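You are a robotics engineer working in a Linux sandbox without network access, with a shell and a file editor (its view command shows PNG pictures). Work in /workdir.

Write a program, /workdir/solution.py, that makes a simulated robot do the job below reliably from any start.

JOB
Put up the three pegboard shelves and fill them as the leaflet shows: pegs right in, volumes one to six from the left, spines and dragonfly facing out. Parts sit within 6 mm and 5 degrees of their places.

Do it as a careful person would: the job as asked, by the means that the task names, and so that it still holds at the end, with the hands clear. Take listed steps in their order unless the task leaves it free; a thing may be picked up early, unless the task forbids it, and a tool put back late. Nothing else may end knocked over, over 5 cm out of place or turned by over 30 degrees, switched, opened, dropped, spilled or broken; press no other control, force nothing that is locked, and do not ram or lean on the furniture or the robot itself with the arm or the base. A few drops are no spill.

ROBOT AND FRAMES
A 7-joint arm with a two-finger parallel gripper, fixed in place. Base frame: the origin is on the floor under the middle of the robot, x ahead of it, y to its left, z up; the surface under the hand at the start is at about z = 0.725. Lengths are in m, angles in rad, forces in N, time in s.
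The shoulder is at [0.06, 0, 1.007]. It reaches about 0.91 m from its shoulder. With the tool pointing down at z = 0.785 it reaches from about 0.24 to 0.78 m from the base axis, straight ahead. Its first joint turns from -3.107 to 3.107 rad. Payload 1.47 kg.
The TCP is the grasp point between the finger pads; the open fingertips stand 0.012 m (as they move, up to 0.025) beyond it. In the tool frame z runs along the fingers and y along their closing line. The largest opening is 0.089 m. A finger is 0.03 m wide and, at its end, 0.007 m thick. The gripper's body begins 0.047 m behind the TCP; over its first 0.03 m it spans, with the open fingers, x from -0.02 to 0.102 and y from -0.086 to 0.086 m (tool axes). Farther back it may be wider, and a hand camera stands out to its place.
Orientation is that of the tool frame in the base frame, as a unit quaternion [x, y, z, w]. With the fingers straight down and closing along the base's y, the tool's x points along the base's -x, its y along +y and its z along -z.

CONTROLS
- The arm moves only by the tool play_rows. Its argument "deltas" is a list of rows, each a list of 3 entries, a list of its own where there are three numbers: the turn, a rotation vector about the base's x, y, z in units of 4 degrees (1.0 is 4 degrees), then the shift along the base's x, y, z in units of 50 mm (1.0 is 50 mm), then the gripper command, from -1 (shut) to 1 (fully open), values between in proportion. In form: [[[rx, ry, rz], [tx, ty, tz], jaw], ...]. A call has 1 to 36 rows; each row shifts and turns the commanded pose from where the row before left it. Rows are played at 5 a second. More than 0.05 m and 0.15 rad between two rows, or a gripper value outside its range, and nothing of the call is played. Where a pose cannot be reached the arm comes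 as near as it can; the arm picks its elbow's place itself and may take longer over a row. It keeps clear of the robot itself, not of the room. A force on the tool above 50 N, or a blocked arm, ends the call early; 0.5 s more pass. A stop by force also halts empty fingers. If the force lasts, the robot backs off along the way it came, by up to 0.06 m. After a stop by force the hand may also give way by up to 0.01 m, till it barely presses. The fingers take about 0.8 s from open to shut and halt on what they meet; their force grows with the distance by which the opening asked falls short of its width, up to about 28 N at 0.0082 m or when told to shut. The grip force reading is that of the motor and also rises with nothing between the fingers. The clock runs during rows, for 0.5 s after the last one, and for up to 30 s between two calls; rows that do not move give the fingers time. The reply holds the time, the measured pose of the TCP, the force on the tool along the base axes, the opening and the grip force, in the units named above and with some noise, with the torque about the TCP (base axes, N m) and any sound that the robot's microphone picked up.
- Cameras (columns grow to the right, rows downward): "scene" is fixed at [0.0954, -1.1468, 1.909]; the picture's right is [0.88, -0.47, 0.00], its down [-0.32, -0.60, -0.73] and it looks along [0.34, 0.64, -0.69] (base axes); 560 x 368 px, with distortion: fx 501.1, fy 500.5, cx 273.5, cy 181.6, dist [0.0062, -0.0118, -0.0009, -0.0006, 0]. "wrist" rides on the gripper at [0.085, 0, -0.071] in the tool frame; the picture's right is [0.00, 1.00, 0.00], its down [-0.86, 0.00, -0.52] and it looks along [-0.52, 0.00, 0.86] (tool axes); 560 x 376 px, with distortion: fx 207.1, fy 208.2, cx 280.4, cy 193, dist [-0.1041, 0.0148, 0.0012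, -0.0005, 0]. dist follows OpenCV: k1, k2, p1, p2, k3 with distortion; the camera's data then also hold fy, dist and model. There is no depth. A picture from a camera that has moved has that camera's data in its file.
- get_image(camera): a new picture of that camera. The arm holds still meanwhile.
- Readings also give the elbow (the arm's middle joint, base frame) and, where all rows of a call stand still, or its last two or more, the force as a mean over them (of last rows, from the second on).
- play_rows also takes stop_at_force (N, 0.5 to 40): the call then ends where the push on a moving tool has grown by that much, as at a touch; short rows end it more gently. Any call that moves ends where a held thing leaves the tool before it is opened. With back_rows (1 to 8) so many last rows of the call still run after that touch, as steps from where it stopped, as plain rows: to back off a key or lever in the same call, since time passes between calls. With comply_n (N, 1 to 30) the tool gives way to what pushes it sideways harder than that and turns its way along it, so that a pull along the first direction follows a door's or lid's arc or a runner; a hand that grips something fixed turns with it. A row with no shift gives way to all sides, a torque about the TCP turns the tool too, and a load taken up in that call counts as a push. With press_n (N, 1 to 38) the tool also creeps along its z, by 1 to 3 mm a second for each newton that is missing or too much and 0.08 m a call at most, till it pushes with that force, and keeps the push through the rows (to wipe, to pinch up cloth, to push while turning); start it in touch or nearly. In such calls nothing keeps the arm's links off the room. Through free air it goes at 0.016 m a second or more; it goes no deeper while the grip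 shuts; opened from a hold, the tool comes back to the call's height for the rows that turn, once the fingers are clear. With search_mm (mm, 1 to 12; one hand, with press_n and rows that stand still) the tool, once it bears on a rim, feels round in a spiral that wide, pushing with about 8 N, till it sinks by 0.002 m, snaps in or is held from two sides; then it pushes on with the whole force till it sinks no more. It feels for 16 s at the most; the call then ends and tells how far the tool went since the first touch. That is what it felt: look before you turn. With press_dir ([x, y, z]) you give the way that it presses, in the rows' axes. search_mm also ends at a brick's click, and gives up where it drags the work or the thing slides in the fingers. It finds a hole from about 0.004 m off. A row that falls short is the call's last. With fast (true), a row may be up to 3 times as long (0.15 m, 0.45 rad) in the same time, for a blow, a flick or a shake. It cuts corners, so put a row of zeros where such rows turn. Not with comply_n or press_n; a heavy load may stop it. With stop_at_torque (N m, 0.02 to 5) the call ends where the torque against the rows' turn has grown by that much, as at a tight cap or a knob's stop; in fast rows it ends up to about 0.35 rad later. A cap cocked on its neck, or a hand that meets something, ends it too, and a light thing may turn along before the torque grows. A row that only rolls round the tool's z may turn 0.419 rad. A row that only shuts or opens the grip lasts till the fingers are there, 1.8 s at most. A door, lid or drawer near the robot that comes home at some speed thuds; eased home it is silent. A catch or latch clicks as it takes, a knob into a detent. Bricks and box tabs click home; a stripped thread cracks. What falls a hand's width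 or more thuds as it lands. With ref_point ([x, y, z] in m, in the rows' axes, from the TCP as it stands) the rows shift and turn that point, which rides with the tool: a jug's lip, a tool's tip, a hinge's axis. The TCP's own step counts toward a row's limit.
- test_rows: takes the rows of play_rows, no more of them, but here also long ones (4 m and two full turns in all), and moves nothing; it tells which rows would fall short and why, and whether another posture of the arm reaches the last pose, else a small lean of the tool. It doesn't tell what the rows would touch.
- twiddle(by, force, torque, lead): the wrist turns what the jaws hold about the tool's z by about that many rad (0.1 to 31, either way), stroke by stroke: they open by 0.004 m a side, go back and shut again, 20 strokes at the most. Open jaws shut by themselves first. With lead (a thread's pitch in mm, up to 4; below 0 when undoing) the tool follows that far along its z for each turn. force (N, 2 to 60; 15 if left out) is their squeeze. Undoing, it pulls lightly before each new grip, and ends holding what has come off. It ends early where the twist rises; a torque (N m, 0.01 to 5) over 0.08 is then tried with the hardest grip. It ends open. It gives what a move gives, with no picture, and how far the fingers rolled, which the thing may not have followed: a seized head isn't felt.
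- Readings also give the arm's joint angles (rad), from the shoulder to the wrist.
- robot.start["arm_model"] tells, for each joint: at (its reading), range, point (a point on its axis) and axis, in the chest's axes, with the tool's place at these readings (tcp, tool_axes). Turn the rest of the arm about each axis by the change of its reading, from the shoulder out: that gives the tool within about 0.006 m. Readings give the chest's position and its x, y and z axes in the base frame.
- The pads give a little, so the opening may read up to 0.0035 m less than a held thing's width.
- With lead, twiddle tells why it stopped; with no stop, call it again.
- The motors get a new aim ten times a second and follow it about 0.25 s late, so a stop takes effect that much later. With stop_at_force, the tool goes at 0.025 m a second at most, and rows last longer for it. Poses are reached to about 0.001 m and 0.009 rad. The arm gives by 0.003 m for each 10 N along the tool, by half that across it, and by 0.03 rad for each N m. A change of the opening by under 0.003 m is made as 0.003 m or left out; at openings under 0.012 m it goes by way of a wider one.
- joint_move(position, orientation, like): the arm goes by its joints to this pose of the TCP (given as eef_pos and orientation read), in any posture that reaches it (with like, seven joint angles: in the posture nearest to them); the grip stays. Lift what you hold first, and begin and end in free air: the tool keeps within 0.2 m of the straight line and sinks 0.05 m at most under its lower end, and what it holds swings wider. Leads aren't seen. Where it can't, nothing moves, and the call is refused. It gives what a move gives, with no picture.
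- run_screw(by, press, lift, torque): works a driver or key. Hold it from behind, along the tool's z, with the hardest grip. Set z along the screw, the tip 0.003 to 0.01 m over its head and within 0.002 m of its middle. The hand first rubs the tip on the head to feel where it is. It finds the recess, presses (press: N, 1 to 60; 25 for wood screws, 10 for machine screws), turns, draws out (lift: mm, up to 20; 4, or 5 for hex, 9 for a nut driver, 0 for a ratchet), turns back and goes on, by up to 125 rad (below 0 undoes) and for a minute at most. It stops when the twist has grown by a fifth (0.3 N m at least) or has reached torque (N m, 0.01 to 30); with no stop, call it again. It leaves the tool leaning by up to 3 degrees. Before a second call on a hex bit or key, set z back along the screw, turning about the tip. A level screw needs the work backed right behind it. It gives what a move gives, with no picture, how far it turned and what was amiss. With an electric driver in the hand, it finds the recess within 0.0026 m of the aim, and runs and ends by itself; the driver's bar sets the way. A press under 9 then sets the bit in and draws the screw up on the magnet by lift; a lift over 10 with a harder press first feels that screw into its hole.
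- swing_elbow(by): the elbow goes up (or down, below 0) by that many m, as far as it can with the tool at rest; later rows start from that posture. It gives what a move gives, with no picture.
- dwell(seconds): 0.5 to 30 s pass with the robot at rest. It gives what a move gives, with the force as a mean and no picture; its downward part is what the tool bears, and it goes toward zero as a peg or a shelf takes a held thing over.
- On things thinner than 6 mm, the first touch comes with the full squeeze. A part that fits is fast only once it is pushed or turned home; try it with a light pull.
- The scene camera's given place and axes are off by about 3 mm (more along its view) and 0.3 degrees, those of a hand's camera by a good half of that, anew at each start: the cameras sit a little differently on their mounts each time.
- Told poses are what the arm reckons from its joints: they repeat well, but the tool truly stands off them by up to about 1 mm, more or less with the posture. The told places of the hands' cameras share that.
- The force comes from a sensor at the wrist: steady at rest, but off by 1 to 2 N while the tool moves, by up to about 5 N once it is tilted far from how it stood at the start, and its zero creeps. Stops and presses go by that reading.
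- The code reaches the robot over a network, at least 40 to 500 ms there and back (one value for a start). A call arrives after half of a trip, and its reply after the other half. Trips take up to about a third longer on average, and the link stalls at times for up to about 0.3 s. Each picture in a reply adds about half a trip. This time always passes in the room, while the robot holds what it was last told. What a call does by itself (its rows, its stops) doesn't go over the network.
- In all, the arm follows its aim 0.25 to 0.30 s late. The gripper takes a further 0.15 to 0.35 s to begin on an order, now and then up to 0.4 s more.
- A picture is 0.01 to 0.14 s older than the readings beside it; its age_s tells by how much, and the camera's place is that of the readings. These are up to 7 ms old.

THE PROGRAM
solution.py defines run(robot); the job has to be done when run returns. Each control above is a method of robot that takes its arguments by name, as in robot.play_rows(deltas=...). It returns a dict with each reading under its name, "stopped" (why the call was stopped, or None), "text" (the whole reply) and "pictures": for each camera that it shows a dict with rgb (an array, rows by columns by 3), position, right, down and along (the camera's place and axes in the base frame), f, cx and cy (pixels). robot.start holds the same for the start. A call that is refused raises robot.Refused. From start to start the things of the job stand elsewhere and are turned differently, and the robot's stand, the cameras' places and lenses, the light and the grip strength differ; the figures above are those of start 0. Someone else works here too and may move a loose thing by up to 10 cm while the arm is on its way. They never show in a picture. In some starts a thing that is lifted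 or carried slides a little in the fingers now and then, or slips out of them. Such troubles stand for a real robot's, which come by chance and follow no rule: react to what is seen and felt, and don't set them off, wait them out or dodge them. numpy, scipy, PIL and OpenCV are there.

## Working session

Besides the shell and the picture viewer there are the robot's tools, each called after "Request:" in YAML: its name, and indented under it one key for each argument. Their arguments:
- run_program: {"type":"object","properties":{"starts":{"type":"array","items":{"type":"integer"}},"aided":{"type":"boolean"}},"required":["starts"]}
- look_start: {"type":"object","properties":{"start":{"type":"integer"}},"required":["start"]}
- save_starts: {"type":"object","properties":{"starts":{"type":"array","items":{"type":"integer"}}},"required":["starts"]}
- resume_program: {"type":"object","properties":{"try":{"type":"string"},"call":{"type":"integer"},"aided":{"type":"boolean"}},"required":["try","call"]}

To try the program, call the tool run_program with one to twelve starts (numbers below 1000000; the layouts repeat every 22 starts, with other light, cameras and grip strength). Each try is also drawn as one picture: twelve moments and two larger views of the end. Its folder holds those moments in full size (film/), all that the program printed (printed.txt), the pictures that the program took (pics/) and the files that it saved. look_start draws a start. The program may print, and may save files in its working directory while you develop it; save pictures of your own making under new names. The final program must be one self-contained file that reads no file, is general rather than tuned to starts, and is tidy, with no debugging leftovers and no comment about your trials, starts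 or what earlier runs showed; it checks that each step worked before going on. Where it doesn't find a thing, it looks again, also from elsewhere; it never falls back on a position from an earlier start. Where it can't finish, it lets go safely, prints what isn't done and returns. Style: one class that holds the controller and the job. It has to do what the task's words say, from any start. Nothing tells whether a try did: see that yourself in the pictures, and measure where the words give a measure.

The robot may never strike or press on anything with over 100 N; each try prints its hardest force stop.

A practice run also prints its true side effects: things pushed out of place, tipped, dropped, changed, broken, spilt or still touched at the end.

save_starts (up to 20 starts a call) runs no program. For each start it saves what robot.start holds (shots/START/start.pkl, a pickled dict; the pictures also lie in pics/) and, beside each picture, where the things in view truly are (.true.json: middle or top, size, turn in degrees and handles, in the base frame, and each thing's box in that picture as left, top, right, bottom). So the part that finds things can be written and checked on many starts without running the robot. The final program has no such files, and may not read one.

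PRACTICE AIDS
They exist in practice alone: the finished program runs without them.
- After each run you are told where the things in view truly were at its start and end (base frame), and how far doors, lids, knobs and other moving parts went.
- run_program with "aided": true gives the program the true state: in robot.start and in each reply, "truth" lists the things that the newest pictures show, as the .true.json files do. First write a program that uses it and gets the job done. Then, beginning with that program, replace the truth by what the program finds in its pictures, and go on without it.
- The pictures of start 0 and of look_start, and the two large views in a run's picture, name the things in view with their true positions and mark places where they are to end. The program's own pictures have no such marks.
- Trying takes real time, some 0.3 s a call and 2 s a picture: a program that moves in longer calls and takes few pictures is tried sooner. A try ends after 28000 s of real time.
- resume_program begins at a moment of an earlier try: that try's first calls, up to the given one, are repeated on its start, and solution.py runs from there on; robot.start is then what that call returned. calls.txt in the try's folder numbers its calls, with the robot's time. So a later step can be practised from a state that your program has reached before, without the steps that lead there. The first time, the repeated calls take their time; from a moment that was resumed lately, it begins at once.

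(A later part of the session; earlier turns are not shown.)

```bash
cd /workdir && cat src/f_slide.py src/g_check.py
```

```text
    # ------------------------------------------- things that cannot be pinched

    def shelves(self):
        return [thing for thing in self.things if thing.kind.endswith('board') and thing.placed]

    def floor_under(self, point):
        """The top of the shelf over which a point lies, or else of the table."""
        for shelf in self.shelves():
            offset = carried(inverse(shelf.T), point)
            if offset[2] > 0 and (np.abs(offset) < shelf.shape.half + 0.01)[:2].all():
                return shelf.T @ shift(z=0.008)
        return self.board

    def support(self, thing, T):
        """The plane that bears a thing at about a pose: the pegs for a board at its place, else a shelf or the table."""
        on_pegs = thing.kind.endswith('board') and np.linalg.norm((T - thing.goal)[:3, 3]) < 0.04
        return thing.goal @ shift(z=-0.008) if on_pegs else self.floor_under(T[:3, 3])

    @staticmethod
    def upper_face(thing):
        """The direction in a slab's frame that points up as it lies on a face; None if it does not."""
        up = np.eye(3)[thing.shape.half.argmin()]
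        rise = thing.T[2, :3] @ up
        return up * np.sign(rise) if thing.kind in SLABS and abs(rise) > 0.85 else None

    def levelled(self, thing, floor):
        """The pose that a lying slab takes once it is off whatever props it up; other things keep theirs."""
        up, local = self.upper_face(thing), inverse(floor) @ thing.T
        if up is None:
            return thing.T
        local[:3] = np.c_[attitude(-local[:3, :3] @ up)[:3, :3] @ local[:3, :3], (*local[:2, 3], thing.shape.half.min())]
        return floor @ local

    def plan_take(self, thing):
        """One of the easier picks of a thing that pass all their checks, or None."""
        world, effort = self.world(thing), 0
        for pick in sorted(self.picks(thing, False), key=self.price):
            while pick.checks and None not in pick.blockers:
                effort += len(pick.checks) == 1
                pick.checks.pop(0)(thing, pick, world)
            if None not in pick.blockers or effort > 15:
                return None if None in pick.blockers else pick
        return None

    def berths(self, thing, level, floor):
        """Where a thing could be taken up.

        That is anywhere near by, but a slab too wide to pinch needs a rim over its floor's front edge, or a kerb.
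        """
        half, up, found = thing.shape.half, self.upper_face(thing), []
        if up is None or np.median(half) < OPENING / 2:
            steps = np.vstack([circle(radius, 8) for radius in ((0.04, 0.08, 0.13) if floor is self.board else (0.025,))])
            return [Record(T=self.on_board(level, x, y), cost=10 * x, planner=self.plan_take) for x, y in steps
                    if carried(inverse(self.board), level[:3, 3])[0] + x > TABLE_EDGE + 0.04]
        edges = ([shift(TABLE_EDGE, y) for y in np.arange(-0.56, 0.42, 0.06)] if floor is self.board
                 else [shift(-0.0525, carried(inverse(floor), level[:3, 3])[1])])
        for ahead in AXES:
            length, frame = half @ np.abs(ahead), np.eye(4)
            if ahead @ up or length > 0.07:
                continue
            frame[:3, :3] = ahead, np.cross(up, ahead), up
            fee = sum(fee / 3 for fee, stances in STOPOVERS.get(thing.kind, {}).items()
                      for down in stances if down @ ahead > 0)
            yaw = heading(inverse(floor) @ level @ inverse(frame))
            for askew, edge in itertools.product({0, np.clip(yaw, -0.6, 0.6) * (abs(yaw) < 1.6)}, edges):
                T = floor @ edge @ shift(max(length - 0.036, 0.016), 0, half.min()) @ turn(EZ * askew) @ frame
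                found += [Record(T=T, cost=fee, planner=self.plan_take)] * int(np.linalg.norm(T[:2, 3]) > 0.3)
            if floor is self.board:
                found += [Record(T=floor @ kerb @ shift(-length - 0.007, 0, half.min() - 0.008) @ frame, cost=fee + 5,
                                 planner=self.plan_tip) for kerb in KERBS]
        return found

    @staticmethod
    def wiggled(start, goal):
        """The way of a drag. Friction turns a thing only while it slides, so a sharp turn is made in small loops."""
        way = twist_between(start, goal)
        loops = np.ceil(abs(way[5]) / (6 * DEG) - np.linalg.norm(way[:3]) / 0.04 - 0.5)
        phases = np.arange(1, 12 * loops) / 12
        radii = 0.01 * np.minimum(1, 2 * np.minimum(phases, loops - phases))
        return [moved(twisted(start, way * phase / loops), radius * np.cos(2 * np.pi * phase),
                      radius * np.sin(2 * np.pi * phase))
                for phase, radius in zip(phases, radii)] + [goal]

    def crests(self, thing):
        """Points on a thing's top: its middle, and others ever nearer to the robot."""
        out = -self.board[:3, 0]
        if self.upper_face(thing) is None:
            points = carried(thing.T, thing.shape.edges[:, :3])
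            top = points[points[:, 2] > points[:, 2].max() - 0.004]
            return [top.mean(0) + out * share * ((top - top.mean(0)) @ out).max() for share in (0, 0.6)]
        normal = thing.T[:3, :3] @ self.upper_face(thing)
        out = unit(out - EZ * (out @ normal) / normal[2])
        rim = (thing.shape.half / (np.abs(out @ thing.T[:3, :3]) + 1e-9)).min() - 0.012
        return [thing.T[:3, 3] + normal * thing.shape.half.min() + out * rim * share for share in (0, 0.5, 1)]

    def best_of(self, thing, options, world, enough):
        """The first of the options that the arm can follow at a low price, or else the cheapest."""
        best = Record(blockers={None})
        for option in options:
            option.cost += self.weariness(thing, option.path[2])
            if self.price(option) < self.price(best):
                self.check_arm(thing, option, world)
                best = min(best, option, key=self.price)
            if self.price(best) < enough:
                break
        return best

    def drags(self, thing, motion, world):
        """The paths on which the fingertips, pressed on a thing's top, move it along its floor by a motion."""
        way, crests = twist_between(thing.T, motion @ thing.T), self.crests(thing)
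        bearing = np.arctan2(*(thing.T[:2, 3] + way[:2] / 2)[::-1]) - way[5] / 2
        for point, (tilt, roll) in itertools.product(crests, DRAG_LEANS):
            at = slant(tilt * DEG, bearing) @ turn(EZ * roll * DEG)
            opening = SPREAD * (self.upper_face(thing) is not None and abs(roll) != 90)
            at[:3, 3] = point - foremost(at, -EZ, opening)
            path = [moved(at @ shift(z=-0.13), z=0.02), moved(at, z=0.012), at, motion @ at]
            path += [motion @ T for T in path[1::-1]]
            touched, near = self.hand_clash(path[:3] + self.wiggled(*path[2:4]) + path[4:], opening, world)
            yield Record(path=path, opening=opening, T=motion @ thing.T, act=self.drag, blockers=touched,
                         cost=0.3 * near + tilt / 40 + 60 * np.linalg.norm(point - crests[0]))

    def plan_drag(self, thing):
        """The first leg of the best route, straight or with one bend, on which a thing can be dragged to a berth."""
        floor, world = self.floor_under(thing.T[:3, 3]), self.world(thing)
        level = self.levelled(thing, floor)
        need = self.leeway(posed(np.array([thing.T, level]), thing.shape.box), world, 0.012)
        need[:len(self.fixed)] = np.minimum(need[:len(self.fixed)], -0.004)
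        bends = [twisted(level, self.random.normal(0, spread, 6) * (1, 1, 0, 0, 0, 6))
                 for spread in np.geomspace(0.025, 0.25, 70 * (floor is self.board))]
        bends = [Record(T=T) for T in bends if carried(inverse(floor), T[:3, 3])[0] > TABLE_EDGE + 0.07]

        def span(A, B):
            return np.linalg.norm(twist_between(A, B).reshape(2, 3), axis=1) @ (10, 3)

        def met(A, B):
            return self.judge(posed(self.swept([A, B]), thing.shape.box), world, need)[0]

        routes = [(span(level, bend.T) + span(bend.T, berth.T) + berth.cost + (bend is not berth), bend, berth)
                  for berth in self.berths(thing, level, floor) for bend in [berth] + bends]
        best, least = None, 60
        for cost, bend, berth in sorted(routes, key=lambda route: route[0]):
            if cost + getattr(berth, 'fee', 3) > least:
                continue
            if not hasattr(bend, 'met'):
                bend.met = met(thing.T, bend.T @ inverse(level) @ thing.T)
            route = Record(cost=cost, blockers=bend.met if None in bend.met else bend.met | met(bend.T, berth.T))
            if bend is not berth and None not in route.blockers:
                hand = [shift(T[:3, 3] + 0.035 * EZ) @ slant(0, np.arctan2(T[1, 3], T[0, 3])) for T in (bend.T, berth.T)]
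                route.blockers |= self.hand_clash(hand, 0.05, world)[0] - {None}
            if self.price(route) + getattr(berth, 'fee', 3) > least:
                continue
            if not hasattr(berth, 'fee'):
                onward = self.imagining(thing, berth.T, berth.planner)
                berth.fee = self.price(onward) / 2 if onward else np.inf
            if not hasattr(bend, 'leg') and berth.fee < least:
                way = twist_between(level, bend.T)
                length = max(np.linalg.norm(way[:3]), 0.2 * abs(way[5]))
                share = 1 if length < 0.09 else min(0.25 / length, 1 - 0.03 / length * (bend is berth))
                motion = twisted(level, way * share) @ inverse(level)
                bend.leg = self.best_of(thing, self.drags(thing, motion, world), world, 2)
            if berth.fee < least and self.price(route, bend.leg) + berth.fee < least:
                least = self.price(route, bend.leg) + berth.fee
                best = Record(**vars(bend.leg) | {'blockers': route.blockers | bend.leg.blockers},
                              room=posed(self.swept([level, bend.T, berth.T], 0.03), thing.shape.box))
                self.log('route', round(least, 1), carried(inverse(floor), np.array([level[:3, 3], bend.T[:3, 3], berth.T[:3, 3]]))[:, :2].round(3).tolist(), berth.planner.__name__, best.blockers)  #D
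        return best

    @staticmethod
    def settled(thing, level, props):
        """The pose in which a slab comes to rest on the boxes that are in the way of its level pose."""
        half, middle = thing.shape.half, level[:3, 3]
        spans = [np.linspace(-size, size, int(size / 0.003)) if size > half.min() else [0] for size in half]
        offsets = np.array(list(itertools.product(*spans))) @ level[:3, :3].T
        heights = 10 * (1 - sight(middle + 10 * EZ, middle + offsets - half.min() * EZ, props))
        plane = linprog(EZ, A_ub=-offsets * (1, 1, 0) - EZ, b_ub=-heights, bounds=(None, None)).x
        return shift(middle + plane[2] * EZ) @ inverse(attitude(np.r_[plane[:2], -1])) @ shift(-middle) @ level

    def slide(self, thing, way, world):
        """The poses that a propped slab passes as it is shifted one way, until it lies flat or runs into something."""
        level, box, boxes = self.levelled(thing, self.board), thing.shape.box, world.boxes
        low = boxes[:, 2, 3] + (np.abs(boxes[:, 2, :3]) * boxes[:, 3, :3]).sum(1) < TABLE + 0.06
        poses, blockers = [self.settled(thing, level, boxes[low])], set()
        need = np.minimum(self.leeway(posed(np.array([thing.T, poses[0]]), box), world, 0.0), -0.002)
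        while len(poses) < 26 and self.inland(level[:3, 3]) > 0.06:
            rise = STRIDE * abs(poses[-1][:3, :3] @ self.upper_face(thing) @ way)
            blockers = blockers | self.judge(posed(moved(poses[-1], way * STRIDE), box), world,
                                             np.where(low, -0.002 - rise, need))[0]
            level = moved(level, way * STRIDE)
            poses = poses + [self.settled(thing, level, boxes[low])]
            flat = all(T[2, 3] < level[2, 3] + 0.001 for T in poses[-2:])
            if None not in blockers:
                yield Record(poses=poses, blockers=blockers, flat=flat, way=way)
            if None in blockers or flat:
                break

    def shoves(self, thing, axis, stop, world):
        """The paths on which the fingertips push a slab through a slide's poses by the rim behind one of its axes."""
        rim = (self.upper_face(thing) - axis) * thing.shape.half
        top, back = carried(thing.T, rim), -thing.T[:3, :3] @ axis
        tops = [carried(T, rim)[2] for T in stop.poses[:len(stop.poses) - 2 * stop.flat]] or [top[2]]
        heights = np.pad(np.minimum.accumulate(np.r_[top[2], tops][::-1])[::-1], (0, 2), 'edge')[1:len(stop.poses) + 1]
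        for depth, (tilt, roll) in itertools.product((0.013, 0.009), SHOVE_LEANS):
            at = slant(tilt * DEG, np.arctan2(back[1], back[0])) @ turn(EZ * roll * DEG)
            at[:3, 3] = top * (1, 1, 0) - at[:3, :3] @ (-0.0155 * np.cos(roll * DEG), 0, 0.022)
            steps = [moved(at, stop.way * STRIDE * k + EZ * (height - depth)) for k, height in enumerate(heights)]
            sunk = top[2] - heights[0] + depth
            behind = moved(steps[0], unit(back * (1, 1, 0)) * (0.012 + sunk * np.tan(max(tilt, 0) * DEG)))
            path = [moved(behind @ shift(z=-0.13), z=0.03), moved(behind, z=sunk + 0.012), behind, *steps[1:],
                    moved(steps[-1] @ shift(z=-0.13), -0.01 * stop.way)]
            touched, near = self.hand_clash(path, SPREAD, world)
            yield Record(path=path, act=self.shove, blockers=touched, cost=0.3 * near + abs(tilt) / 40)

    def plan_shift(self, thing):
        """The best way to shift a propped slab until it can be taken or lies flat; None if there is none.

        It is shoved by a rim, or dragged by its top if that is not downhill. Each vain try makes the choice more random.
        """
        world, level, up, stops = self.world(thing), self.levelled(thing, self.board), self.upper_face(thing), []
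        if self.shelved(thing, thing.T) or thing.T[2, 3] < level[2, 3] + 0.002:
            return None
        for axis, skew in itertools.product([axis for axis in AXES if not axis @ up], (0, 30, -30)):
            way = carried(turn(EZ * skew * DEG), level[:3, :3] @ axis)
            line = Record(axis=axis, open=True, fees={})
            cost = abs(skew) / 40 + 2 * abs(way @ self.board[:3, 1]) + self.random.uniform(0, 1.5 * len(thing.vain))
            stops += [(cost + 0.2 * len(stop.poses), line, stop) for stop in self.slide(thing, way, world)][1:]

        def fee(line, stop, k):
            if k not in line.fees:
                pick = self.imagining(thing, stop.poses[k], self.plan_take)
                line.fees[k] = self.price(pick) / 2 if pick else np.inf
            return line.fees[k]

        best, least = None, 50
        for cost, line, stop in sorted(stops, key=lambda entry: entry[0]):
            cost, last = cost + self.price(Record(blockers=stop.blockers, cost=0.0)), len(stop.poses) - 1
            if not line.open or cost + 3.5 > least:
                continue
            if stop.flat:
                cost += 6 + 6 * (carried(inverse(self.board), stop.poses[-1][:3, 3])[0] > -0.3)
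            else:
                cost += fee(line, stop, last) if fee(line, stop, last - 1) < np.inf else np.inf
            if cost < least:
                options = self.shoves(thing, line.axis, stop, world)
                if stop.way @ thing.T[:3, :3] @ up < 0.06:
                    options = itertools.chain(options, self.drags(thing, shift(stop.way * STRIDE * last), world))
                leg = self.best_of(thing, options, world, 2)
                line.open = None not in leg.blockers
                if cost + self.price(leg) < least:
                    least = cost + self.price(leg)
                    best = Record(**vars(leg) | {'blockers': leg.blockers | stop.blockers, 'T': stop.poses[-1]},
                                  room=posed(np.array(stop.poses), thing.shape.box))
                    self.log('shift', round(least, 1), (stop.way * STRIDE * last * 1000).round(), 'flat' * stop.flat, leg.act.__name__, best.blockers)  #D
        return best

    def plan_tip(self, thing):
        """The path on which the shut fingertips tip up a slab that lies against a kerb; None if there is none."""
        world, half, options = self.world(thing), thing.shape.half, []
        for kerb, out in itertools.product(KERBS, (0.008, 0.016, 0.024)) if self.upper_face(thing) is not None else ():
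            x, y, z = carried(inverse(self.board @ kerb), thing.T[:3, 3])
            kerb = self.board @ kerb @ shift(y=y)
            axes = kerb[:3, :3].T @ thing.T[:3, :3]
            length = 2 * half[np.abs(axes[0]).argmax()]
            if (np.abs(axes[0]).max() < 0.98 or abs(x + length / 2 + 0.01) > 0.013 or abs(y) > 0.025
                    or z > half.min() - 0.005):
                continue
            flat, poses, arc = shift(-length / 2, 0, half.min() - 0.008), [], []
            flat[:3, :3] = axes.round()
            for angle in np.linspace(0, 89.3, 7) * DEG:
                frame = kerb @ turn(EY * angle)
                at = turn(kerb[:3, 1] * (0.45 * angle - 30 * DEG)) @ slant(0, heading(self.board) + np.pi)
                tip = at[:3, :3] @ (0, 0.007 * np.sign(at[:3, 1] @ kerb[:3, 0]), 0.025)
                at[:3, 3] = carried(frame, np.array([-length, 0, 0.006])) - out * self.board[:3, 0] - tip
                poses.append(frame @ flat)
                arc.append(Record(T=at, way=frame[:3, 0]))
            behind = moved(arc[0].T, kerb[:3, 0] * (x + length / 2 - 0.01))
            path = [moved(behind, z=0.14), moved(behind, z=0.03), behind] + [step.T for step in arc] + [moved(at, z=0.05)]
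            touched, near = self.hand_clash(path, 0.0, world)
            touched |= self.judge(posed(shift(z=0.003) @ np.array(poses), thing.shape.box), world, -0.002)[0]
            options.append(Record(path=path, arc=arc, T=poses[-1], room=posed(np.array(poses), thing.shape.box),
                                  act=self.tip_up, blockers=touched, cost=0.3 * near + 100 * out))
            if None not in touched:
                self.check_arm(thing, options[-1], world)
        return min((option for option in options if None not in option.blockers), key=self.price, default=None)
    # ----------------------------------------------------------- checks by eye

    @staticmethod
    def lose(thing, T):
        """Notes that a thing has to be looked for, and near which pose."""
        thing.T, thing.last, thing.placed, thing.movable = None, T, False, False

    def refit(self, thing, views, reach=0.008, angle=5 * DEG, T=None):
        """Fits a thing anew on its support, near where it is thought to be."""
        T = thing.T if T is None else T
        is_round = SYMMETRY.get(thing.kind, 1) > 2 and T[2, 2] > 0.99
        fit = self.fit(thing.shape.edges, T, views, self.world(thing).boxes[1:],
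                       self.flat_moves(reach, 0 if is_round else angle))
        self.log('refit', thing.name, len(views), reach, (twist_between(T, fit.T) * ([1000] * 3 + [57.3] * 3)).round(1), round(fit.score, 2), round(fit.count), self.truly(fit.T, thing))  #D
        return fit

    def confirm(self, thing, views, least=0.0):
        """Refits a thing; false if the fit is weak, or the newest view does not show it at about that pose."""
        fit = self.refit(thing, views, 0.011)
        close, wide = (self.refit(thing, views[-1:], *span, fit.T) for span in ((0.002, DEG), (0.022, 12 * DEG)))
        if fit.score < least or close.score < min(0.22, 0.004 * close.count) or wide.score > close.score + 0.15:
            return False
        thing.T = fit.T
        return True

    def views_of(self, point, distance, sides, bearing=None):
        """Pictures of a point from each side (degrees round it and from above), or as near to that as the arm gets."""
        bearing, views = np.arctan2(point[1], point[0]) if bearing is None else bearing, []
        for side, slope in sides:
            for share, lower, more in ((1, 0, 0), (1, 15, 0.03), (0.5, 0, 0.05), (0.5, 25, 0.08)):
                yaw = bearing + side * share * DEG
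                eye = point - slant((slope + lower) * DEG, yaw)[:3, 2] * (distance + more)
                view = self.look_from(eye, slope + lower + 20, yaw / DEG)
                if view:
                    views.append(view)
                    break
        return views

    def misplacement(self, thing):
        """The shift and turn of a thing from its place, along the pegboard's axes."""
        return (twist_between(thing.goal, thing.T).reshape(2, 3) @ self.board[:3, :3]).ravel()

    def fault(self, thing):
        """How much of the tolerance a thing's misplacement uses up. A board cannot lie too deep."""
        miss = self.misplacement(thing)
        if thing.kind.endswith('board'):
            miss[0] = min(miss[0], 0)
        return max(np.linalg.norm(miss[:3]) / 0.006, np.linalg.norm(miss[3:]) / (5 * DEG))

    def in_place(self, thing):
        """Whether a thing is well within the tolerance; less is asked of a board, which its grooves hold."""
        return self.fault(thing) < np.clip(0.55 + 0.1 * thing.tries, 0.8 * thing.kind.endswith('board'), 0.95)

    def inspect(self, thing):
        """Measures a thing at the pegboard from two sides, and notes whether it is in its place."""
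        middle = thing.T[:3, 3]
        views = self.views_of(middle, 0.2 + 0.3 * thing.shape.half.max(), ((-18, 30), (18, 30)), heading(self.board))
        if views and not self.confirm(thing, views, 0.37):
            self.remeasure(thing, 0.37)
        thing.placed = self.in_place(thing)
        self.log('INSPECT', thing.name, (self.misplacement(thing) * ([1000] * 3 + [57.3] * 3)).round(1), thing.placed, self.truly(thing.goal, thing))  #D

    def fingers(self):
        return posed(self.T, hand_boxes(self.width + 0.003)[:6])

    def finger_play(self):
        """The small twists of a held thing that come of the fingers' give."""
        pad, (across, closing, along) = carried(self.T, PAD * EZ), self.T[:3, :3].T
        arm = carried(self.T, self.held.grip[:3, 3]) - pad
        return np.array([np.r_[closing * 0.0005, 0, 0, 0]]
                        + [np.r_[np.cross(axis, arm), axis] * 0.5 * DEG for axis in (across, along)])

    def learn_grip(self):
        """Finds where the thing just gripped sits along the pads, and notes the edges that it shows there."""
        thing, closing, self.held_edges = self.held, self.T[:3, 1], None
        if thing.kind == 'plant':
            return
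        views, edges, T = [self.look()], thing.shape.edges, self.T @ thing.grip
        ends = edges[np.abs(edges[:, 3:6] @ T[:3, :3].T @ closing) > 0.7]
        level = np.r_[unit(np.cross(closing, EZ)), 0, 0, 0][None]
        close, wide = (self.fit(ends, T, views, self.fingers(), level * reach) for reach in (0.002, 0.012))
        if wide.score > max(0.3, close.score + 0.08):
            T = wide.T
        elif close.score > 0.2:
            T = close.T
        self.log('learn', thing.name, (twist_between(self.T @ thing.grip, T)[:3] * 1000).round(1), round(close.score, 2), round(wide.score, 2), self.truly(T, thing))  #D
        thing.grip, self.held_down = inverse(self.T) @ T, -self.T[2, :3]
        moves = np.pad(self.T[:3, :3].T * 0.002, ((0, 0), (0, 3)))
        shown = self.fit(edges, T, views, self.fingers(), moves, self.finger_play()).T
        peaks = self.edge_peaks(edges, shown, views[0], self.fingers(), 0.003)
        if peaks:
            value = peaks.value * np.exp(-0.5 * (peaks.place / 1.5) ** 2)
            place = np.take_along_axis(peaks.place, value.argmax(1)[:, None], 1)
            edges = edges.copy()
            edges[peaks.index, :3] += (peaks.pull * place / (peaks.pull ** 2).sum(1, keepdims=True)) @ shown[:3, :3]
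            edges[:, :3] = carried(inverse(T) @ shown, edges[:, :3])
            self.held_edges = np.delete(edges, peaks.index[value.max(1) < 0.15], 0)

    def slid_pose(self, views, down):
        """Where views that share the tool's pose show the held thing, if clearly not where it was; else None.

        Its weight can only make it slide down and swing toward hanging.
        """
        T, pad = self.T @ self.held.grip, carried(self.T, PAD * EZ)
        arm = T[:3, 3] - pad
        closing = self.T[:3, 1] * (1 if np.cross(arm, down) @ self.T[:3, 1] > 0 else -1)
        hanging = np.arctan2(np.cross(arm, down) @ closing, arm @ down)

        def fit_from(slide, swing, scale):
            seed = shift(pad + down * slide) @ turn(closing * swing * DEG) @ shift(-pad) @ T
            moves = np.array([np.r_[down * 0.007, 0, 0, 0], np.r_[np.cross(down, closing) * (0.001 + 0.15 * slide), 0, 0, 0],
                              np.r_[np.cross(closing, seed[:3, 3] - pad), closing] * 7 * DEG])
            fit = self.fit(self.held_edges, seed, views, self.fingers(), moves * scale, self.finger_play())
            change = twist_between(T, fit.T).reshape(2, 3)
            swung = change[1] @ closing
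            fit.T = twisted(T, np.r_[change[0] - closing * (change[0] @ closing), closing * swung])
            slid = carried(fit.T @ inverse(T), pad) - pad
            odd = np.linalg.norm(slid - down * max(slid @ down, 0)) - 0.2 * np.linalg.norm(slid)
            fit.merit = (fit.score - np.linalg.norm(slid) - 0.1 * abs(swung) - 100 * max(odd - 0.0015, 0)
                         - max(-swung - 0.1, 0) * min(np.linalg.norm(np.cross(arm, down)) / 0.01, 1))
            return fit

        still = fit_from(0, 0, 0.1)
        far = still.score < 0.35
        swings = [swing for swing in (0, -12, 12, -25, 25, 38, 51, 64)[:5 + 3 * far]
                  if swing * DEG < max(hanging, 0.2) + 0.3]
        best = max((fit_from(slide, swing, 1) for slide in (0.004, 0.016, 0.028, 0.04, 0.052)[:3 + 2 * far]
                    for swing in swings), key=lambda fit: fit.merit)
        self.log('SLID' if best.merit > max(still.score + 0.06, 0.3) else 'grip', self.held.name, len(views), round(still.score, 2), round(best.score, 2), (twist_between(T, best.T) * ([1000] * 3 + [57.3] * 3)).round(), self.truly(T, self.held))  #D
        return best.T if best.merit > max(still.score + 0.06, 0.3) else None

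    def follow_grip(self):
        """Looks whether the held thing has slid down or swung between the pads, and corrects its grip.

        A slide counts only if it also shows before another background.
        """
        if self.held_edges is None:
            return
        first, here = self.look(), self.T
        down, self.held_down = unit((self.held_down - here[2, :3]) * (1, 0, 1)), -here[2, :3]
        if self.slid_pose([first], here[:3, :3] @ down) is None:
            return
        self.rise(0.04)
        self.check_load()
        first.T, second = self.T @ inverse(here) @ first.T, self.look()
        newest, both = (self.slid_pose(views, self.T[:3, :3] @ down) for views in ([second], [first, second]))
        if newest is not None:
            agreed = both is not None and np.linalg.norm(twist_between(newest, both) * (1, 1, 1, 0.06, 0.06, 0.06)) < 0.008
            self.held.grip = inverse(self.T) @ (both if agreed else newest)
        self.creep(here)
```

```bash
cd /workdir && cat src/j_job.py src/d_seek.py
```

```text
    # --------------------------------------------------------------------- job

    def named(self, name):
        return next(thing for thing in self.things if thing.name == name)

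    def clear_way(self, options, waiting=(), keep_free=()):
        """Sets aside whatever stands in the options' paths; gives the names of what could not be moved."""
        keep_free = (*keep_free, self.room_for(*options))
        return {name for name in sorted(set().union(*(option.blockers for option in options)))
                if not self.set_aside(self.named(name), waiting=waiting, keep_free=keep_free)}

    def transfer(self, thing, planner, waiting=(), keep_free=(), plan=None):
        """Clears the way for a plan and carries it out; false if the planner has none that can be cleared."""
        stuck = set(waiting)
        for _ in range(8):
            self.stuck = stuck
            plan, self.stuck = plan or planner(), set()
            self.log('plan', thing.name, plan and (plan.blockers, round(float(plan.cost), 1), plan.place.T[:2, 3].round(3).tolist(), 'aside' * plan.place.spare, (twist_between(np.eye(4), plan.pick.lean)[3:] / DEG).round().tolist(), plan.pick.style, plan.place.T[2, :3].round().tolist(), round(float(plan.pick.opening - plan.pick.hold.width), 3), (plan.pick.hold.T[:3, 3] * 1000).round().tolist(), plan.pick.path[2][:3, 2].round(2).tolist()))  #D
            if plan is None:
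                break
            if not plan.blockers:
                self.checkpoint(thing.name)  #D
                self.pick_up(thing, plan)
                self.put_down(thing, plan.place, plan.targets)
                return True
            stuck |= self.clear_way([plan], (*waiting, thing.name), keep_free)
            plan = None
        return False

    def set_aside(self, thing, for_regrip=False, waiting=(), keep_free=()):
        """Stands a thing on a free spot, and first whatever is in the way of that."""
        for _ in range(8):
            if self.transfer(thing, lambda: self.plan_aside(thing, for_regrip, keep_free), waiting, keep_free):
                return True
            if thing.T[2, 2] > 0.99 and not thing.unsure or not (
                    self.transfer(thing, lambda: self.plan_relay(thing, keep_free), waiting, keep_free)
                    or self.work_loose(thing, waiting, keep_free)):
                break
        return False

    def work_loose(self, thing, waiting, keep_free):
        """Tips up, shoves or drags a fallen thing that cannot be pinched; false if none of these can be done."""
        stuck = set(waiting)
        for _ in range(6):
            self.stuck = stuck
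            plan, self.stuck = self.plan_tip(thing) or self.plan_shift(thing) or self.plan_drag(thing), set()
            self.log('loose', thing.name, plan and plan.act.__name__, plan and (plan.blockers, round(plan.cost, 1)))  #D
            if plan is None:
                break
            if not plan.blockers:
                self.checkpoint('loose ' + thing.name)  #D
                self.planned, thing.unsure = plan.q, True
                thing.vain.append(plan.path[2])
                plan.act(thing, plan)
                return True
            stuck |= self.clear_way([plan], (*waiting, thing.name), (*keep_free, plan.room))
        return False

    def bring(self, thing):
        """Takes a thing toward its place: straight there, or to a free spot where it can be taken better."""
        plan = self.plan_final(thing)
        if plan and thing.movable and len(plan.pick.blockers - plan.place.blockers) > 1:
            regrip = self.plan_aside(thing, True)
            if regrip and not regrip.blockers:
                return self.transfer(thing, None, plan=regrip)
        return (plan and self.transfer(thing, lambda: self.plan_final(thing), plan=plan)) or self.set_aside(thing, True)

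    def nudge(self, thing):
        """Pushes a thing that stands near its place toward it; false if that is not the way to correct it."""
        miss = self.misplacement(thing)
        x, y, z = miss[:3]
        if (thing.kind in ('frame', 'vase', 'plant') or not -0.05 < x < 0.005 or abs(z) > 0.005
                or abs(y) > (0.035 if thing.kind in STANDOFFS else 0.005) or np.linalg.norm(miss[3:]) > 12 * DEG):
            return False
        if (thing.kind in STANDOFFS and abs(y) > (0.003 if x > -0.004 else 0.0045)
                and self.push(thing, self.on_board(thing.goal, x=x), -np.sign(y) * EY)):
            return True
        return (x < -0.002 or thing.kind == 'peg') and self.push(thing, self.on_board(thing.goal, y=y), EX)

    def advance(self, thing):
        """Does the next thing that brings a part nearer to its place, and looks at the outcome."""
        near = self.fault(thing) < 1
        if not (self.nudge(thing) or self.bring(thing) or near):
            self.doubt, thing.setbacks, thing.cornered = thing.T[:3, 3], thing.setbacks + 5, True
            raise RuntimeError(f'there is no way to take the {thing.name} to its place')
        thing.tries += near
        if thing.kind != 'peg' and self.shelved(thing, thing.T):
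            self.inspect(thing)

    def hardship(self, things, planner):
        """What a planner's plan would cost, apart from clearing its way, with the things already in their places."""
        bare = self.fixed
        self.fixed = np.concatenate([bare] + [posed(thing.goal, thing.shape.box) for thing in things])
        plan, self.fixed = planner(), bare
        return plan.cost - 10 * len(plan.blockers) - plan.targets[0].cost * plan.place.spare if plan else np.inf

    def clear_shelf_room(self):
        """Moves away what stands where the shelves will be, or so near that it could not be reached later."""
        parts = [thing for thing in self.things if thing.kind in HOLDERS]
        room = np.concatenate([posed(part.goal, part.shape.box) for part in parts if part.kind != 'peg'])
        room[:, 3, 2] = 0.3
        for thing in self.things:
            gap = box_gaps(posed(thing.T, thing.shape.box), room, 0.15).min() if thing.movable else 1
            if gap < 0.04 or gap < 0.15 and self.hardship(parts, lambda: self.plan_aside(thing)) > 12:
                self.set_aside(thing)

    def free_long_board(self):
        """Stands the long board aside if the pegs would shut it off."""
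        board, pegs = self.named('long board'), [thing for thing in self.things if thing.kind == 'peg']
        if self.hardship(pegs, lambda: self.plan_final(board)) > 8:
            plans = [self.plan_final(peg) for peg in pegs if not peg.placed and peg.T is not None]
            self.set_aside(board, for_regrip=True, keep_free=[self.room_for(plan) for plan in plans if plan])

    def park(self, thing):
        """Puts the held thing on a free spot near by, in whatever stance it can; a peg goes back where it was."""
        T = self.T @ thing.grip
        home = [Record(T=thing.last, cost=0.0, spare=True)] * (thing.kind == 'peg')
        hanging = self.free_spots(thing, attitude(-T[2, :3]), ANY_YAW, count=4)
        for spots in (home, *(spots for _, spots in self.spare_targets(thing)), hanging):
            spots.sort(key=lambda spot: spot.cost + 5 * np.linalg.norm((spot.T - T)[:2, 3]))
            place = self.choose_place(thing, spots)
            if place:
                return self.put_down(thing, place, spots)
        raise RuntimeError(f'there is no free spot for the {thing.name}')

    def review(self):
        """Looks at each shelf once more; whatever is no longer in its place has to be done again."""
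        self.set_jaws(OPENING)
        for shelf in self.shelves():
            load = [thing for thing in self.things if thing.kind not in HOLDERS and thing.placed
                    and np.allclose(self.floor_under(thing.T[:3, 3]), shelf.T @ shift(z=0.008))]
            views = self.views_of(shelf.T[:3, 3] + 0.06 * EZ, 0.25, ((-25, 25), (25, 25)), heading(self.board))
            for thing in load if views else ():
                fit = self.refit(thing, views)
                if fit.count > 100 and fit.score < 0.25:
                    self.lose(thing, thing.T)
                elif np.linalg.norm((fit.T - thing.T)[:3, 3]) > 0.002 or self.fault(thing) > 0.8:
                    self.inspect(thing)

    def step(self):
        """Does the most urgent piece of work; false if there is none left."""
        open_things = [thing for thing in self.things if not thing.placed and thing.setbacks < SETBACKS]
        given_up = any(thing.kind in HOLDERS and not thing.placed and thing.setbacks >= SETBACKS for thing in self.things)
        lost = [thing for thing in open_things if thing.T is None]
        if self.held:
            self.parkings += 1
            (self.park if self.parkings < 5 else self.let_go)(self.held)
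            return True
        doubt, self.doubt, self.parkings = self.doubt, None, 0
        if given_up or not open_things:
            return False
        thing = (lost + open_things)[0]
        thing.setbacks += 1
        if lost:
            self.seek(thing)
        elif doubt is not None:
            self.look_over(self.haunts(doubt)[0][0])
            for other in open_things:
                if other.faint:
                    self.lose(other, other.last)
        else:
            for later in itertools.takewhile(lambda other: other is not thing, self.things[::-1]):
                later.movable |= later.T is not None and (later.kind not in HOLDERS or thing.cornered and not later.placed)
            if thing.name == 'peg 1':
                self.clear_shelf_room()
            if thing.name == 'peg 5' and not self.shelved(thing, thing.T) and not self.named('long board').movable:
                self.free_long_board()
            self.advance(thing)
        return True

    def attempt(self, action):
        """Runs an action. After a setback it says what happened, gets the hand into free air and gives true."""
        try:
            return action()
        except Exception as trouble:
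            print(trouble)
            self.log('TROUBLE', trouble, '' if isinstance(trouble, RuntimeError) else __import__('traceback').format_exc())  #D
            if self.T[2, 3] < TABLE + 0.25:
                self.rise(0.04)
            return True

    def work(self):
        """Does the job, looks it over, mends what needs it, and withdraws the hand."""
        for _ in range(3):
            if self.board is None:
                self.attempt(self.survey)
        for _ in range(3):
            while self.attempt(self.step):
                pass
            self.attempt(self.review)
            if all(thing.placed for thing in self.things):
                break
        self.attempt(lambda: self.go_to_start([shift(0.4, 0, 1.16) @ slant(30 * DEG)]))
        done = [thing.name for thing in self.things if thing.placed]
        undone = [name for name, *_ in LEAFLET if name not in done]
        print('Not done: ' + ', '.join(undone) if undone else 'All parts are in their places.')
    # --------------------------------------------- looking for parts in any pose

    def edge_volume(self, views, corner, cells, screens):
        """For each of the lines and each voxel, how strongly the views show an edge there that runs that way."""
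        axes = [corner[k] + VOXEL * np.arange(cells[k], dtype=np.float32) for k in (2, 1, 0)]
        voxels = np.stack(np.meshgrid(*axes, indexing='ij')[::-1], -1)
        coarse = voxels[2::5, 2::5, 2::5]
        parent = np.arange(coarse[..., 0].size).reshape(coarse.shape[:3]).repeat(5, 0).repeat(5, 1).repeat(5, 2).ravel()
        found, total = np.zeros((len(LINES), parent.size), np.uint16), np.ones(parent.size, np.uint16)
        voxels, coarse = voxels.reshape(-1, 3), coarse.reshape(-1, 1, 3)
        for view in views:
            gx, gy = (layer / view.layers[0] for layer in view.layers[1:])
            double = (gy * gy - gx * gx).sum(2) - 2j * (gx * gy).sum(2)
            strength = np.sqrt(np.abs(double))
            double *= np.sqrt(strength / (strength + 0.04)) / (strength ** 2 + 1e-9)
            maps = np.maximum((double[..., None] * np.exp(-2j * np.pi * np.arange(12) / 12)).real, 0).astype(np.float32) ** 2
            maps = cv2.dilate(maps, np.ones((3, 3)))
            maps = (np.maximum(maps - 0.6 * cv2.blur(maps, (25, 25)), 0) * 255).astype(np.uint8)
            u, v = np.clip(self.project(view, voxels) + 0.5, 0, np.array(maps.shape[1::-1]) - 1).astype(int).T
            shown = np.nonzero(view.free[v, u] & (np.linalg.norm(voxels - view.T[:3, 3], axis=1)
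                                                  < self.ranges(view, screens)[v, u] - VOXEL))[0]
            run = self.project(view, coarse + LINES * MM) - self.project(view, coarse)
            bins = np.round(np.arctan2(run[..., 1], run[..., 0]) * 12 / np.pi).astype(np.int8).T % 12
            first, block = ((v * maps.shape[1] + u) * 12)[shown], parent[shown]
            for sums, line in zip(found, bins):
                sums[shown] += maps.ravel()[first + line[block]]
            total[shown] += 1
        return (found // total).astype(np.uint8).reshape(len(LINES), *cells[::-1])

    def volume_spots(self, kind, volume, corner, leanings, count):
        """The poses at which a kind's edges, as they show from above, meet the most in an edge volume.

        Each leaning is a direction that points down, with the heights of the lowest point to be tried.
        """
        edges, radius = KINDS[kind].edges, np.linalg.norm(KINDS[kind].half)
        pad = int(radius / VOXEL) + 2
        windows = np.lib.stride_tricks.sliding_window_view(
            np.pad(volume, ((0, 0), (0, 2 * pad), (pad, pad), (pad, pad))), volume.shape[2:], (2, 3))
        best, which, poses = np.zeros(volume.shape[2:], np.float32), np.zeros(volume.shape[2:], int), []
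        for down, heights in leanings:
            lean = attitude(down)
            shown, along = showing(edges, -down, 0.2)
            some = np.nonzero(shown)[0][np.linspace(0, shown.sum() - 1, min(shown.sum(), 48)).astype(int)]
            lean[2, 3] = (edges[:, :3] @ down).max()
            still = kind in ROUND and abs(down[2]) > 0.999
            for yaw in np.arange(0, 2 * np.pi, 7 if still else max(0.009 / radius, 5 * DEG)):
                T = turn(EZ * yaw) @ lean
                x, y, z = np.round(carried(T, edges[some, :3]) / VOXEL).astype(int).T
                line = np.abs(along[some] @ T[:3, :3].T @ LINES.T).argmax(1)
                for level in np.round(np.array(heights) / VOXEL).astype(int):
                    score = windows[line, z + level, y + pad, x + pad].sum(0, np.uint16) / np.float32(255 * (len(some) + 6))
                    which[score > best] = len(poses)
                    np.maximum(best, score, out=best)
                    poses.append(moved(T, z=level * VOXEL))
        return [moved(poses[which[j, i]], corner + VOXEL * np.array([i, j, 0])) for j, i in self.summits(best, 5, count)]

    def sightings(self, thing, views, floor, extent):
        """Fits of a thing in any pose on or above an area of a floor; the best come first, and no two are alike."""
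        kind, screens = thing.kind, self.world(thing).boxes[1:]
        cells = np.ceil(np.r_[2 * np.array(extent), 0.135] / VOXEL / 5).astype(int) * 5
        corner = floor[:3, 3] - np.r_[extent, 0]
        volume = self.edge_volume(views, corner, cells, screens)
        stances = [down for down in STANCES[kind] if kind not in SLABS or down.min() < 0]
        low = [down for down in downs(kind) if np.abs(down) @ thing.shape.half < thing.shape.half.min() + 0.02]
        found, kept = [], []
        for moves, count, leanings in (
                (self.flat_moves(0.005, 5 * DEG), 12, [(down, [0]) for down in stances]),
                (ALL_MOVES, 12, [(down, np.arange(0.008, 0.11, 0.006)) for down in stances]),
                (ALL_MOVES, 16, [(down, [0]) for down in downs(kind)] + [(down, [0.008, 0.016]) for down in low])):
            found += [self.rated(thing, self.fit(thing.shape.edges, T, views, screens, moves).T, views, floor)
                      for T in self.volume_spots(kind, volume, corner, leanings, count)]
        for fit in sorted(found, key=lambda fit: -fit.merit):
            if all(np.linalg.norm((fit.T - other.T)[:3, 3]) > 0.02 for other in kept):
                kept.append(fit)
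        return kept

    @staticmethod
    def rested(thing, T, floor):
        """A pose set square on a floor if it is nearly so, and whether it was; a round thing is rolled to a level y."""
        T = inverse(floor) @ T
        if thing.kind == 'peg':
            T = T @ turn(EX * np.arctan2(-T[2, 1], T[2, 2]))
        elif thing.kind in ROUND:
            T = T @ turn(EZ * np.arctan2(-T[2, 1], -T[2, 0]))
        down = T[:3, :3] @ max(STANCES[thing.kind], key=lambda down: -T[2, :3] @ down)
        level = shift(T[:3, 3]) @ attitude(down) @ shift(-T[:3, 3]) @ T
        lowest = carried(level, thing.shape.edges[:, :3])[:, 2].min()
        resting = -down[2] > np.cos(2 * DEG + 0.002 / thing.shape.half.max()) and -0.01 < lowest < 0.003
        return floor @ (moved(level, z=-lowest) if resting else T), resting

    def rated(self, thing, T, views, floor):
        """A thing's fit at about a pose, with a merit that also counts its colours and how it meets the room."""
        boxes = self.world(thing).boxes
        T, resting = self.rested(thing, T, floor)
        fit = self.fit(thing.shape.edges, T, views, boxes[1:], self.flat_moves(0.002, DEG), scales=(1.0,))
        points = carried(fit.T, np.vstack([np.zeros(3), thing.shape.edges[:, :3]]))
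        inside = np.einsum('bji,bnj->bni', boxes[:, :3, :3], points - boxes[:, None, :3, 3])
        depth = (boxes[:, None, 3, :3] - np.abs(inside)).min(2).max(0)
        looks = self.looks_of(thing.kind, fit.T, views, boxes[1:])
        likeness = self.cover_likeness(thing, looks) if thing.kind == 'book' else self.likeness(thing.kind, looks)
        oddness = 8 * np.mean(depth > 0.005) + 2 * (depth[0] > 0.003) + 100 * max(-0.004 - depth.max(), 0)
        fit.parts = (likeness, np.mean(depth > 0.005), depth[0], depth.max(), resting)  #D
        fit.merit = fit.score * likeness * np.exp(-oddness) + 0.03 * resting
        return fit

    def cover_likeness(self, thing, looks):
        """How well the tint of the covers suits a volume, and no other volume better, from 0 to 1."""
        sides = [looks[side] for side in ('left', 'right') if not np.isnan(looks[side][0])]
        if not sides:
            return 0.8 * self.likeness('book', looks)
        seen, misses = np.mean(sides, axis=0) - np.mean(sides), {}
        for name, cover in COVERS.items():
            tint = cover - cover.mean()
            misses[name] = np.linalg.norm(seen - tint * np.clip(seen @ tint / (tint @ tint), 0.35, 0.8))
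        return float(np.clip(1.4 - 9 * misses[thing.name] + 6 * min(misses.values()), 0.2, 1))

    def print_evidence(self, thing, T, views, screens):
        """How well the prints that show bear out a pose: above 0 if they do, below if they do not."""
        total, sign = 0.0, -1 if thing.name == PALE_VOLUME else 1
        for on, beside, normal, contrast in thing.shape.marks:
            found, weights = 0.0, 1e-6
            for view in views:
                way = view.T[:3, 3] - carried(T, on.mean(0))
                inked, plain = (self.colour_of(carried(T, points), T[:3, :3] @ normal, [view], screens)
                                for points in (on, beside))
                if len(inked) + len(plain) > 0.9 * (len(on) + len(beside)):
                    weight = (0.3 * way @ T[:3, :3] @ normal / (way @ way)) ** 2
                    found, weights = found + weight * sign * (inked.mean() - plain.mean()) / contrast, weights + weight
            total += (np.clip(found / weights, -1, 1) - 0.5) * min(weights / 0.3, 1)
        return total

    def right_way_round(self, thing, T, views):
        """Of the half turns that keep a thing's outline, the one that its edges and its prints bear out best."""
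        screens = self.world(thing).boxes[1:]

        def merit(T):
            return (self.fit(thing.shape.edges, T, views, screens, self.flat_moves(0.001, 0), scales=(1.0,)).score
                    + 0.15 * self.print_evidence(thing, T, views, screens)
                    - 0.004 * np.linalg.norm(twist_between(thing.last, T)[3:]))

        return max((T @ flip for flip in FLIPS), key=merit) if thing.kind in SLABS else T

    def polished(self, thing, T, views, floor):
        """The best fit of a thing near a pose, which may be well off along one of its axes or the wrong way round."""
        edges, screens = thing.shape.edges, self.world(thing).boxes[1:]
        best = self.fit(edges, T, views, screens, ALL_MOVES)
        for moves in [np.r_[axis * 0.022, 0, 0, 0][None] for axis in T[:3, :3].T] + [ALL_MOVES * 1.5, ALL_MOVES * 0.5]:
            best = max(best, self.fit(edges, best.T, views, screens, moves, ALL_MOVES[3:] * 0.3 * (len(moves) == 1)),
                       key=lambda fit: fit.score)
        return max((self.rated(thing, self.right_way_round(thing, pose, views), views, floor) for pose in (best.T, T)),
                   key=lambda fit: fit.merit)

    def haunts(self, point):
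        """The areas in which to look for what was last at a point, the likeliest first, as floor and half sizes."""
        x, y, _ = carried(inverse(self.board), point) / MM
        middles = [(np.clip(x, -480, -100), np.clip(y, -800, 330))]
        middles += sorted(itertools.product((-450, -130), (-800, -430, -60, 300)),
                          key=lambda middle: np.hypot(middle[0] - x, middle[1] - y))
        found = [(self.board @ shift(x * MM, y * MM), (0.24, 0.24)) for x, y in middles]
        for shelf in self.shelves():
            offset = carried(inverse(shelf.T), point)
            gap = (np.abs(offset) - shelf.shape.half)[:2].max()
            found.insert(len(found) if gap > 0.12 or offset[2] < 0 else int(gap > 0),
                         (shelf.T @ shift(z=0.008), shelf.shape.half[:2] + 0.04))
        return found

    def look_over(self, floor):
        """Pictures of an area from all sides. Whatever they do not show at its known pose counts as lost."""
        self.set_jaws(OPENING)
        point = floor[:3, 3] + 0.02 * EZ
        views = (self.views_of(point, 0.36, TABLE_SIDES) if floor[2, 3] < TABLE + 0.01
                 else self.views_of(point, 0.28, SHELF_SIDES, heading(self.board)))
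        for thing in self.things:
            if thing.T is not None and np.linalg.norm(thing.T[:3, 3] - point) < 0.3 and not (
                    thing.kind in HOLDERS and thing.placed):
                fit = self.refit(thing, views)
                if fit.count > 150 and fit.score < 0.25:
                    self.lose(thing, thing.T)
                elif fit.count > 150 and np.linalg.norm((fit.T - thing.T)[:3, 3]) > (0.007 if thing.placed else 0.003):
                    thing.T, thing.placed = fit.T, False
        return views

    def close_views(self, thing, T):
        self.set_jaws(OPENING)
        return self.views_of(T[:3, 3], 0.19 + 0.4 * thing.shape.half.max(), CLOSE_SIDES)

    def seek(self, thing):
        """Looks for a lost thing, first round where it was last known, and measures it from near by."""
        best = Record(merit=0.0)
        self.log('SEEK', thing.name, thing.last[:3, 3].round(3))  #D
        if thing.kind.endswith('board') and np.linalg.norm((thing.last - thing.goal)[:3, 3]) < 0.1:
            best = self.polished(thing, thing.goal, self.close_views(thing, thing.goal), self.support(thing, thing.goal))
        for count, (floor, extent) in enumerate(self.haunts(thing.last[:3, 3])):
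            if best.merit > np.interp(count, (1, 9), (0.45, 0.33)):
                break
            views = self.look_over(floor)
            for fit in self.sightings(thing, views, floor, extent)[:2] if views else ():
                if best.merit < 0.45 and fit.merit > max(0.24, best.merit - 0.05):
                    self.log('sighted', fit.T[:3, 3].round(3), round(fit.merit, 2), round(fit.score, 2))  #D
                    fit = self.polished(thing, fit.T, views + self.close_views(thing, fit.T), floor)
                    best = max(best, fit, key=lambda fit: fit.merit)
        if best.merit < 0.25:
            thing.setbacks += SETBACKS // 2
            raise RuntimeError(f'the {thing.name} was not found')
        thing.T, thing.unsure, thing.faint = best.T, True, best.merit < 0.45 and thing.setbacks < 5
        thing.placed = thing.kind != 'peg' and self.in_place(thing)
        thing.movable = not thing.placed
        self.log('FOUND', thing.name, best.T[:3, 3].round(3), 'up', best.T[2, :3].round(2), round(best.merit, 2), np.round(best.parts, 2), self.truly(best.T, thing))  #D
        self.checkpoint('sought ' + thing.name)  #D

    def remeasure(self, thing, least=0.3):
        """Measures anew, in all its freedoms, a thing that may not lie quite as it is thought to."""
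        views, floor, thing.last = self.close_views(thing, thing.T), self.support(thing, thing.T), thing.T
        fits = [self.polished(thing, T, views, floor) for T in (thing.T, self.refit(thing, views, 0.022, 14 * DEG).T)]
        if views and max(fit.merit for fit in fits) < 0.45:
            around = moved(floor, (thing.T - floor)[:3, 3] * (1, 1, 0))
            fits += [self.polished(thing, fit.T, views, floor)
                     for fit in self.sightings(thing, views, around, (0.12, 0.12))[:2]]
        best = max(fits, key=lambda fit: fit.merit)
        self.log('REMEASURE', thing.name, (twist_between(thing.T, best.T) * ([1000] * 3 + [57.3] * 3)).round(), 'up', best.T[2, :3].round(2), round(best.merit, 2), self.truly(best.T, thing))  #D
        if best.merit < least:
            self.lose(thing, thing.T)
            raise RuntimeError(f'the {thing.name} is not where it was left')
        thing.T = best.T
```

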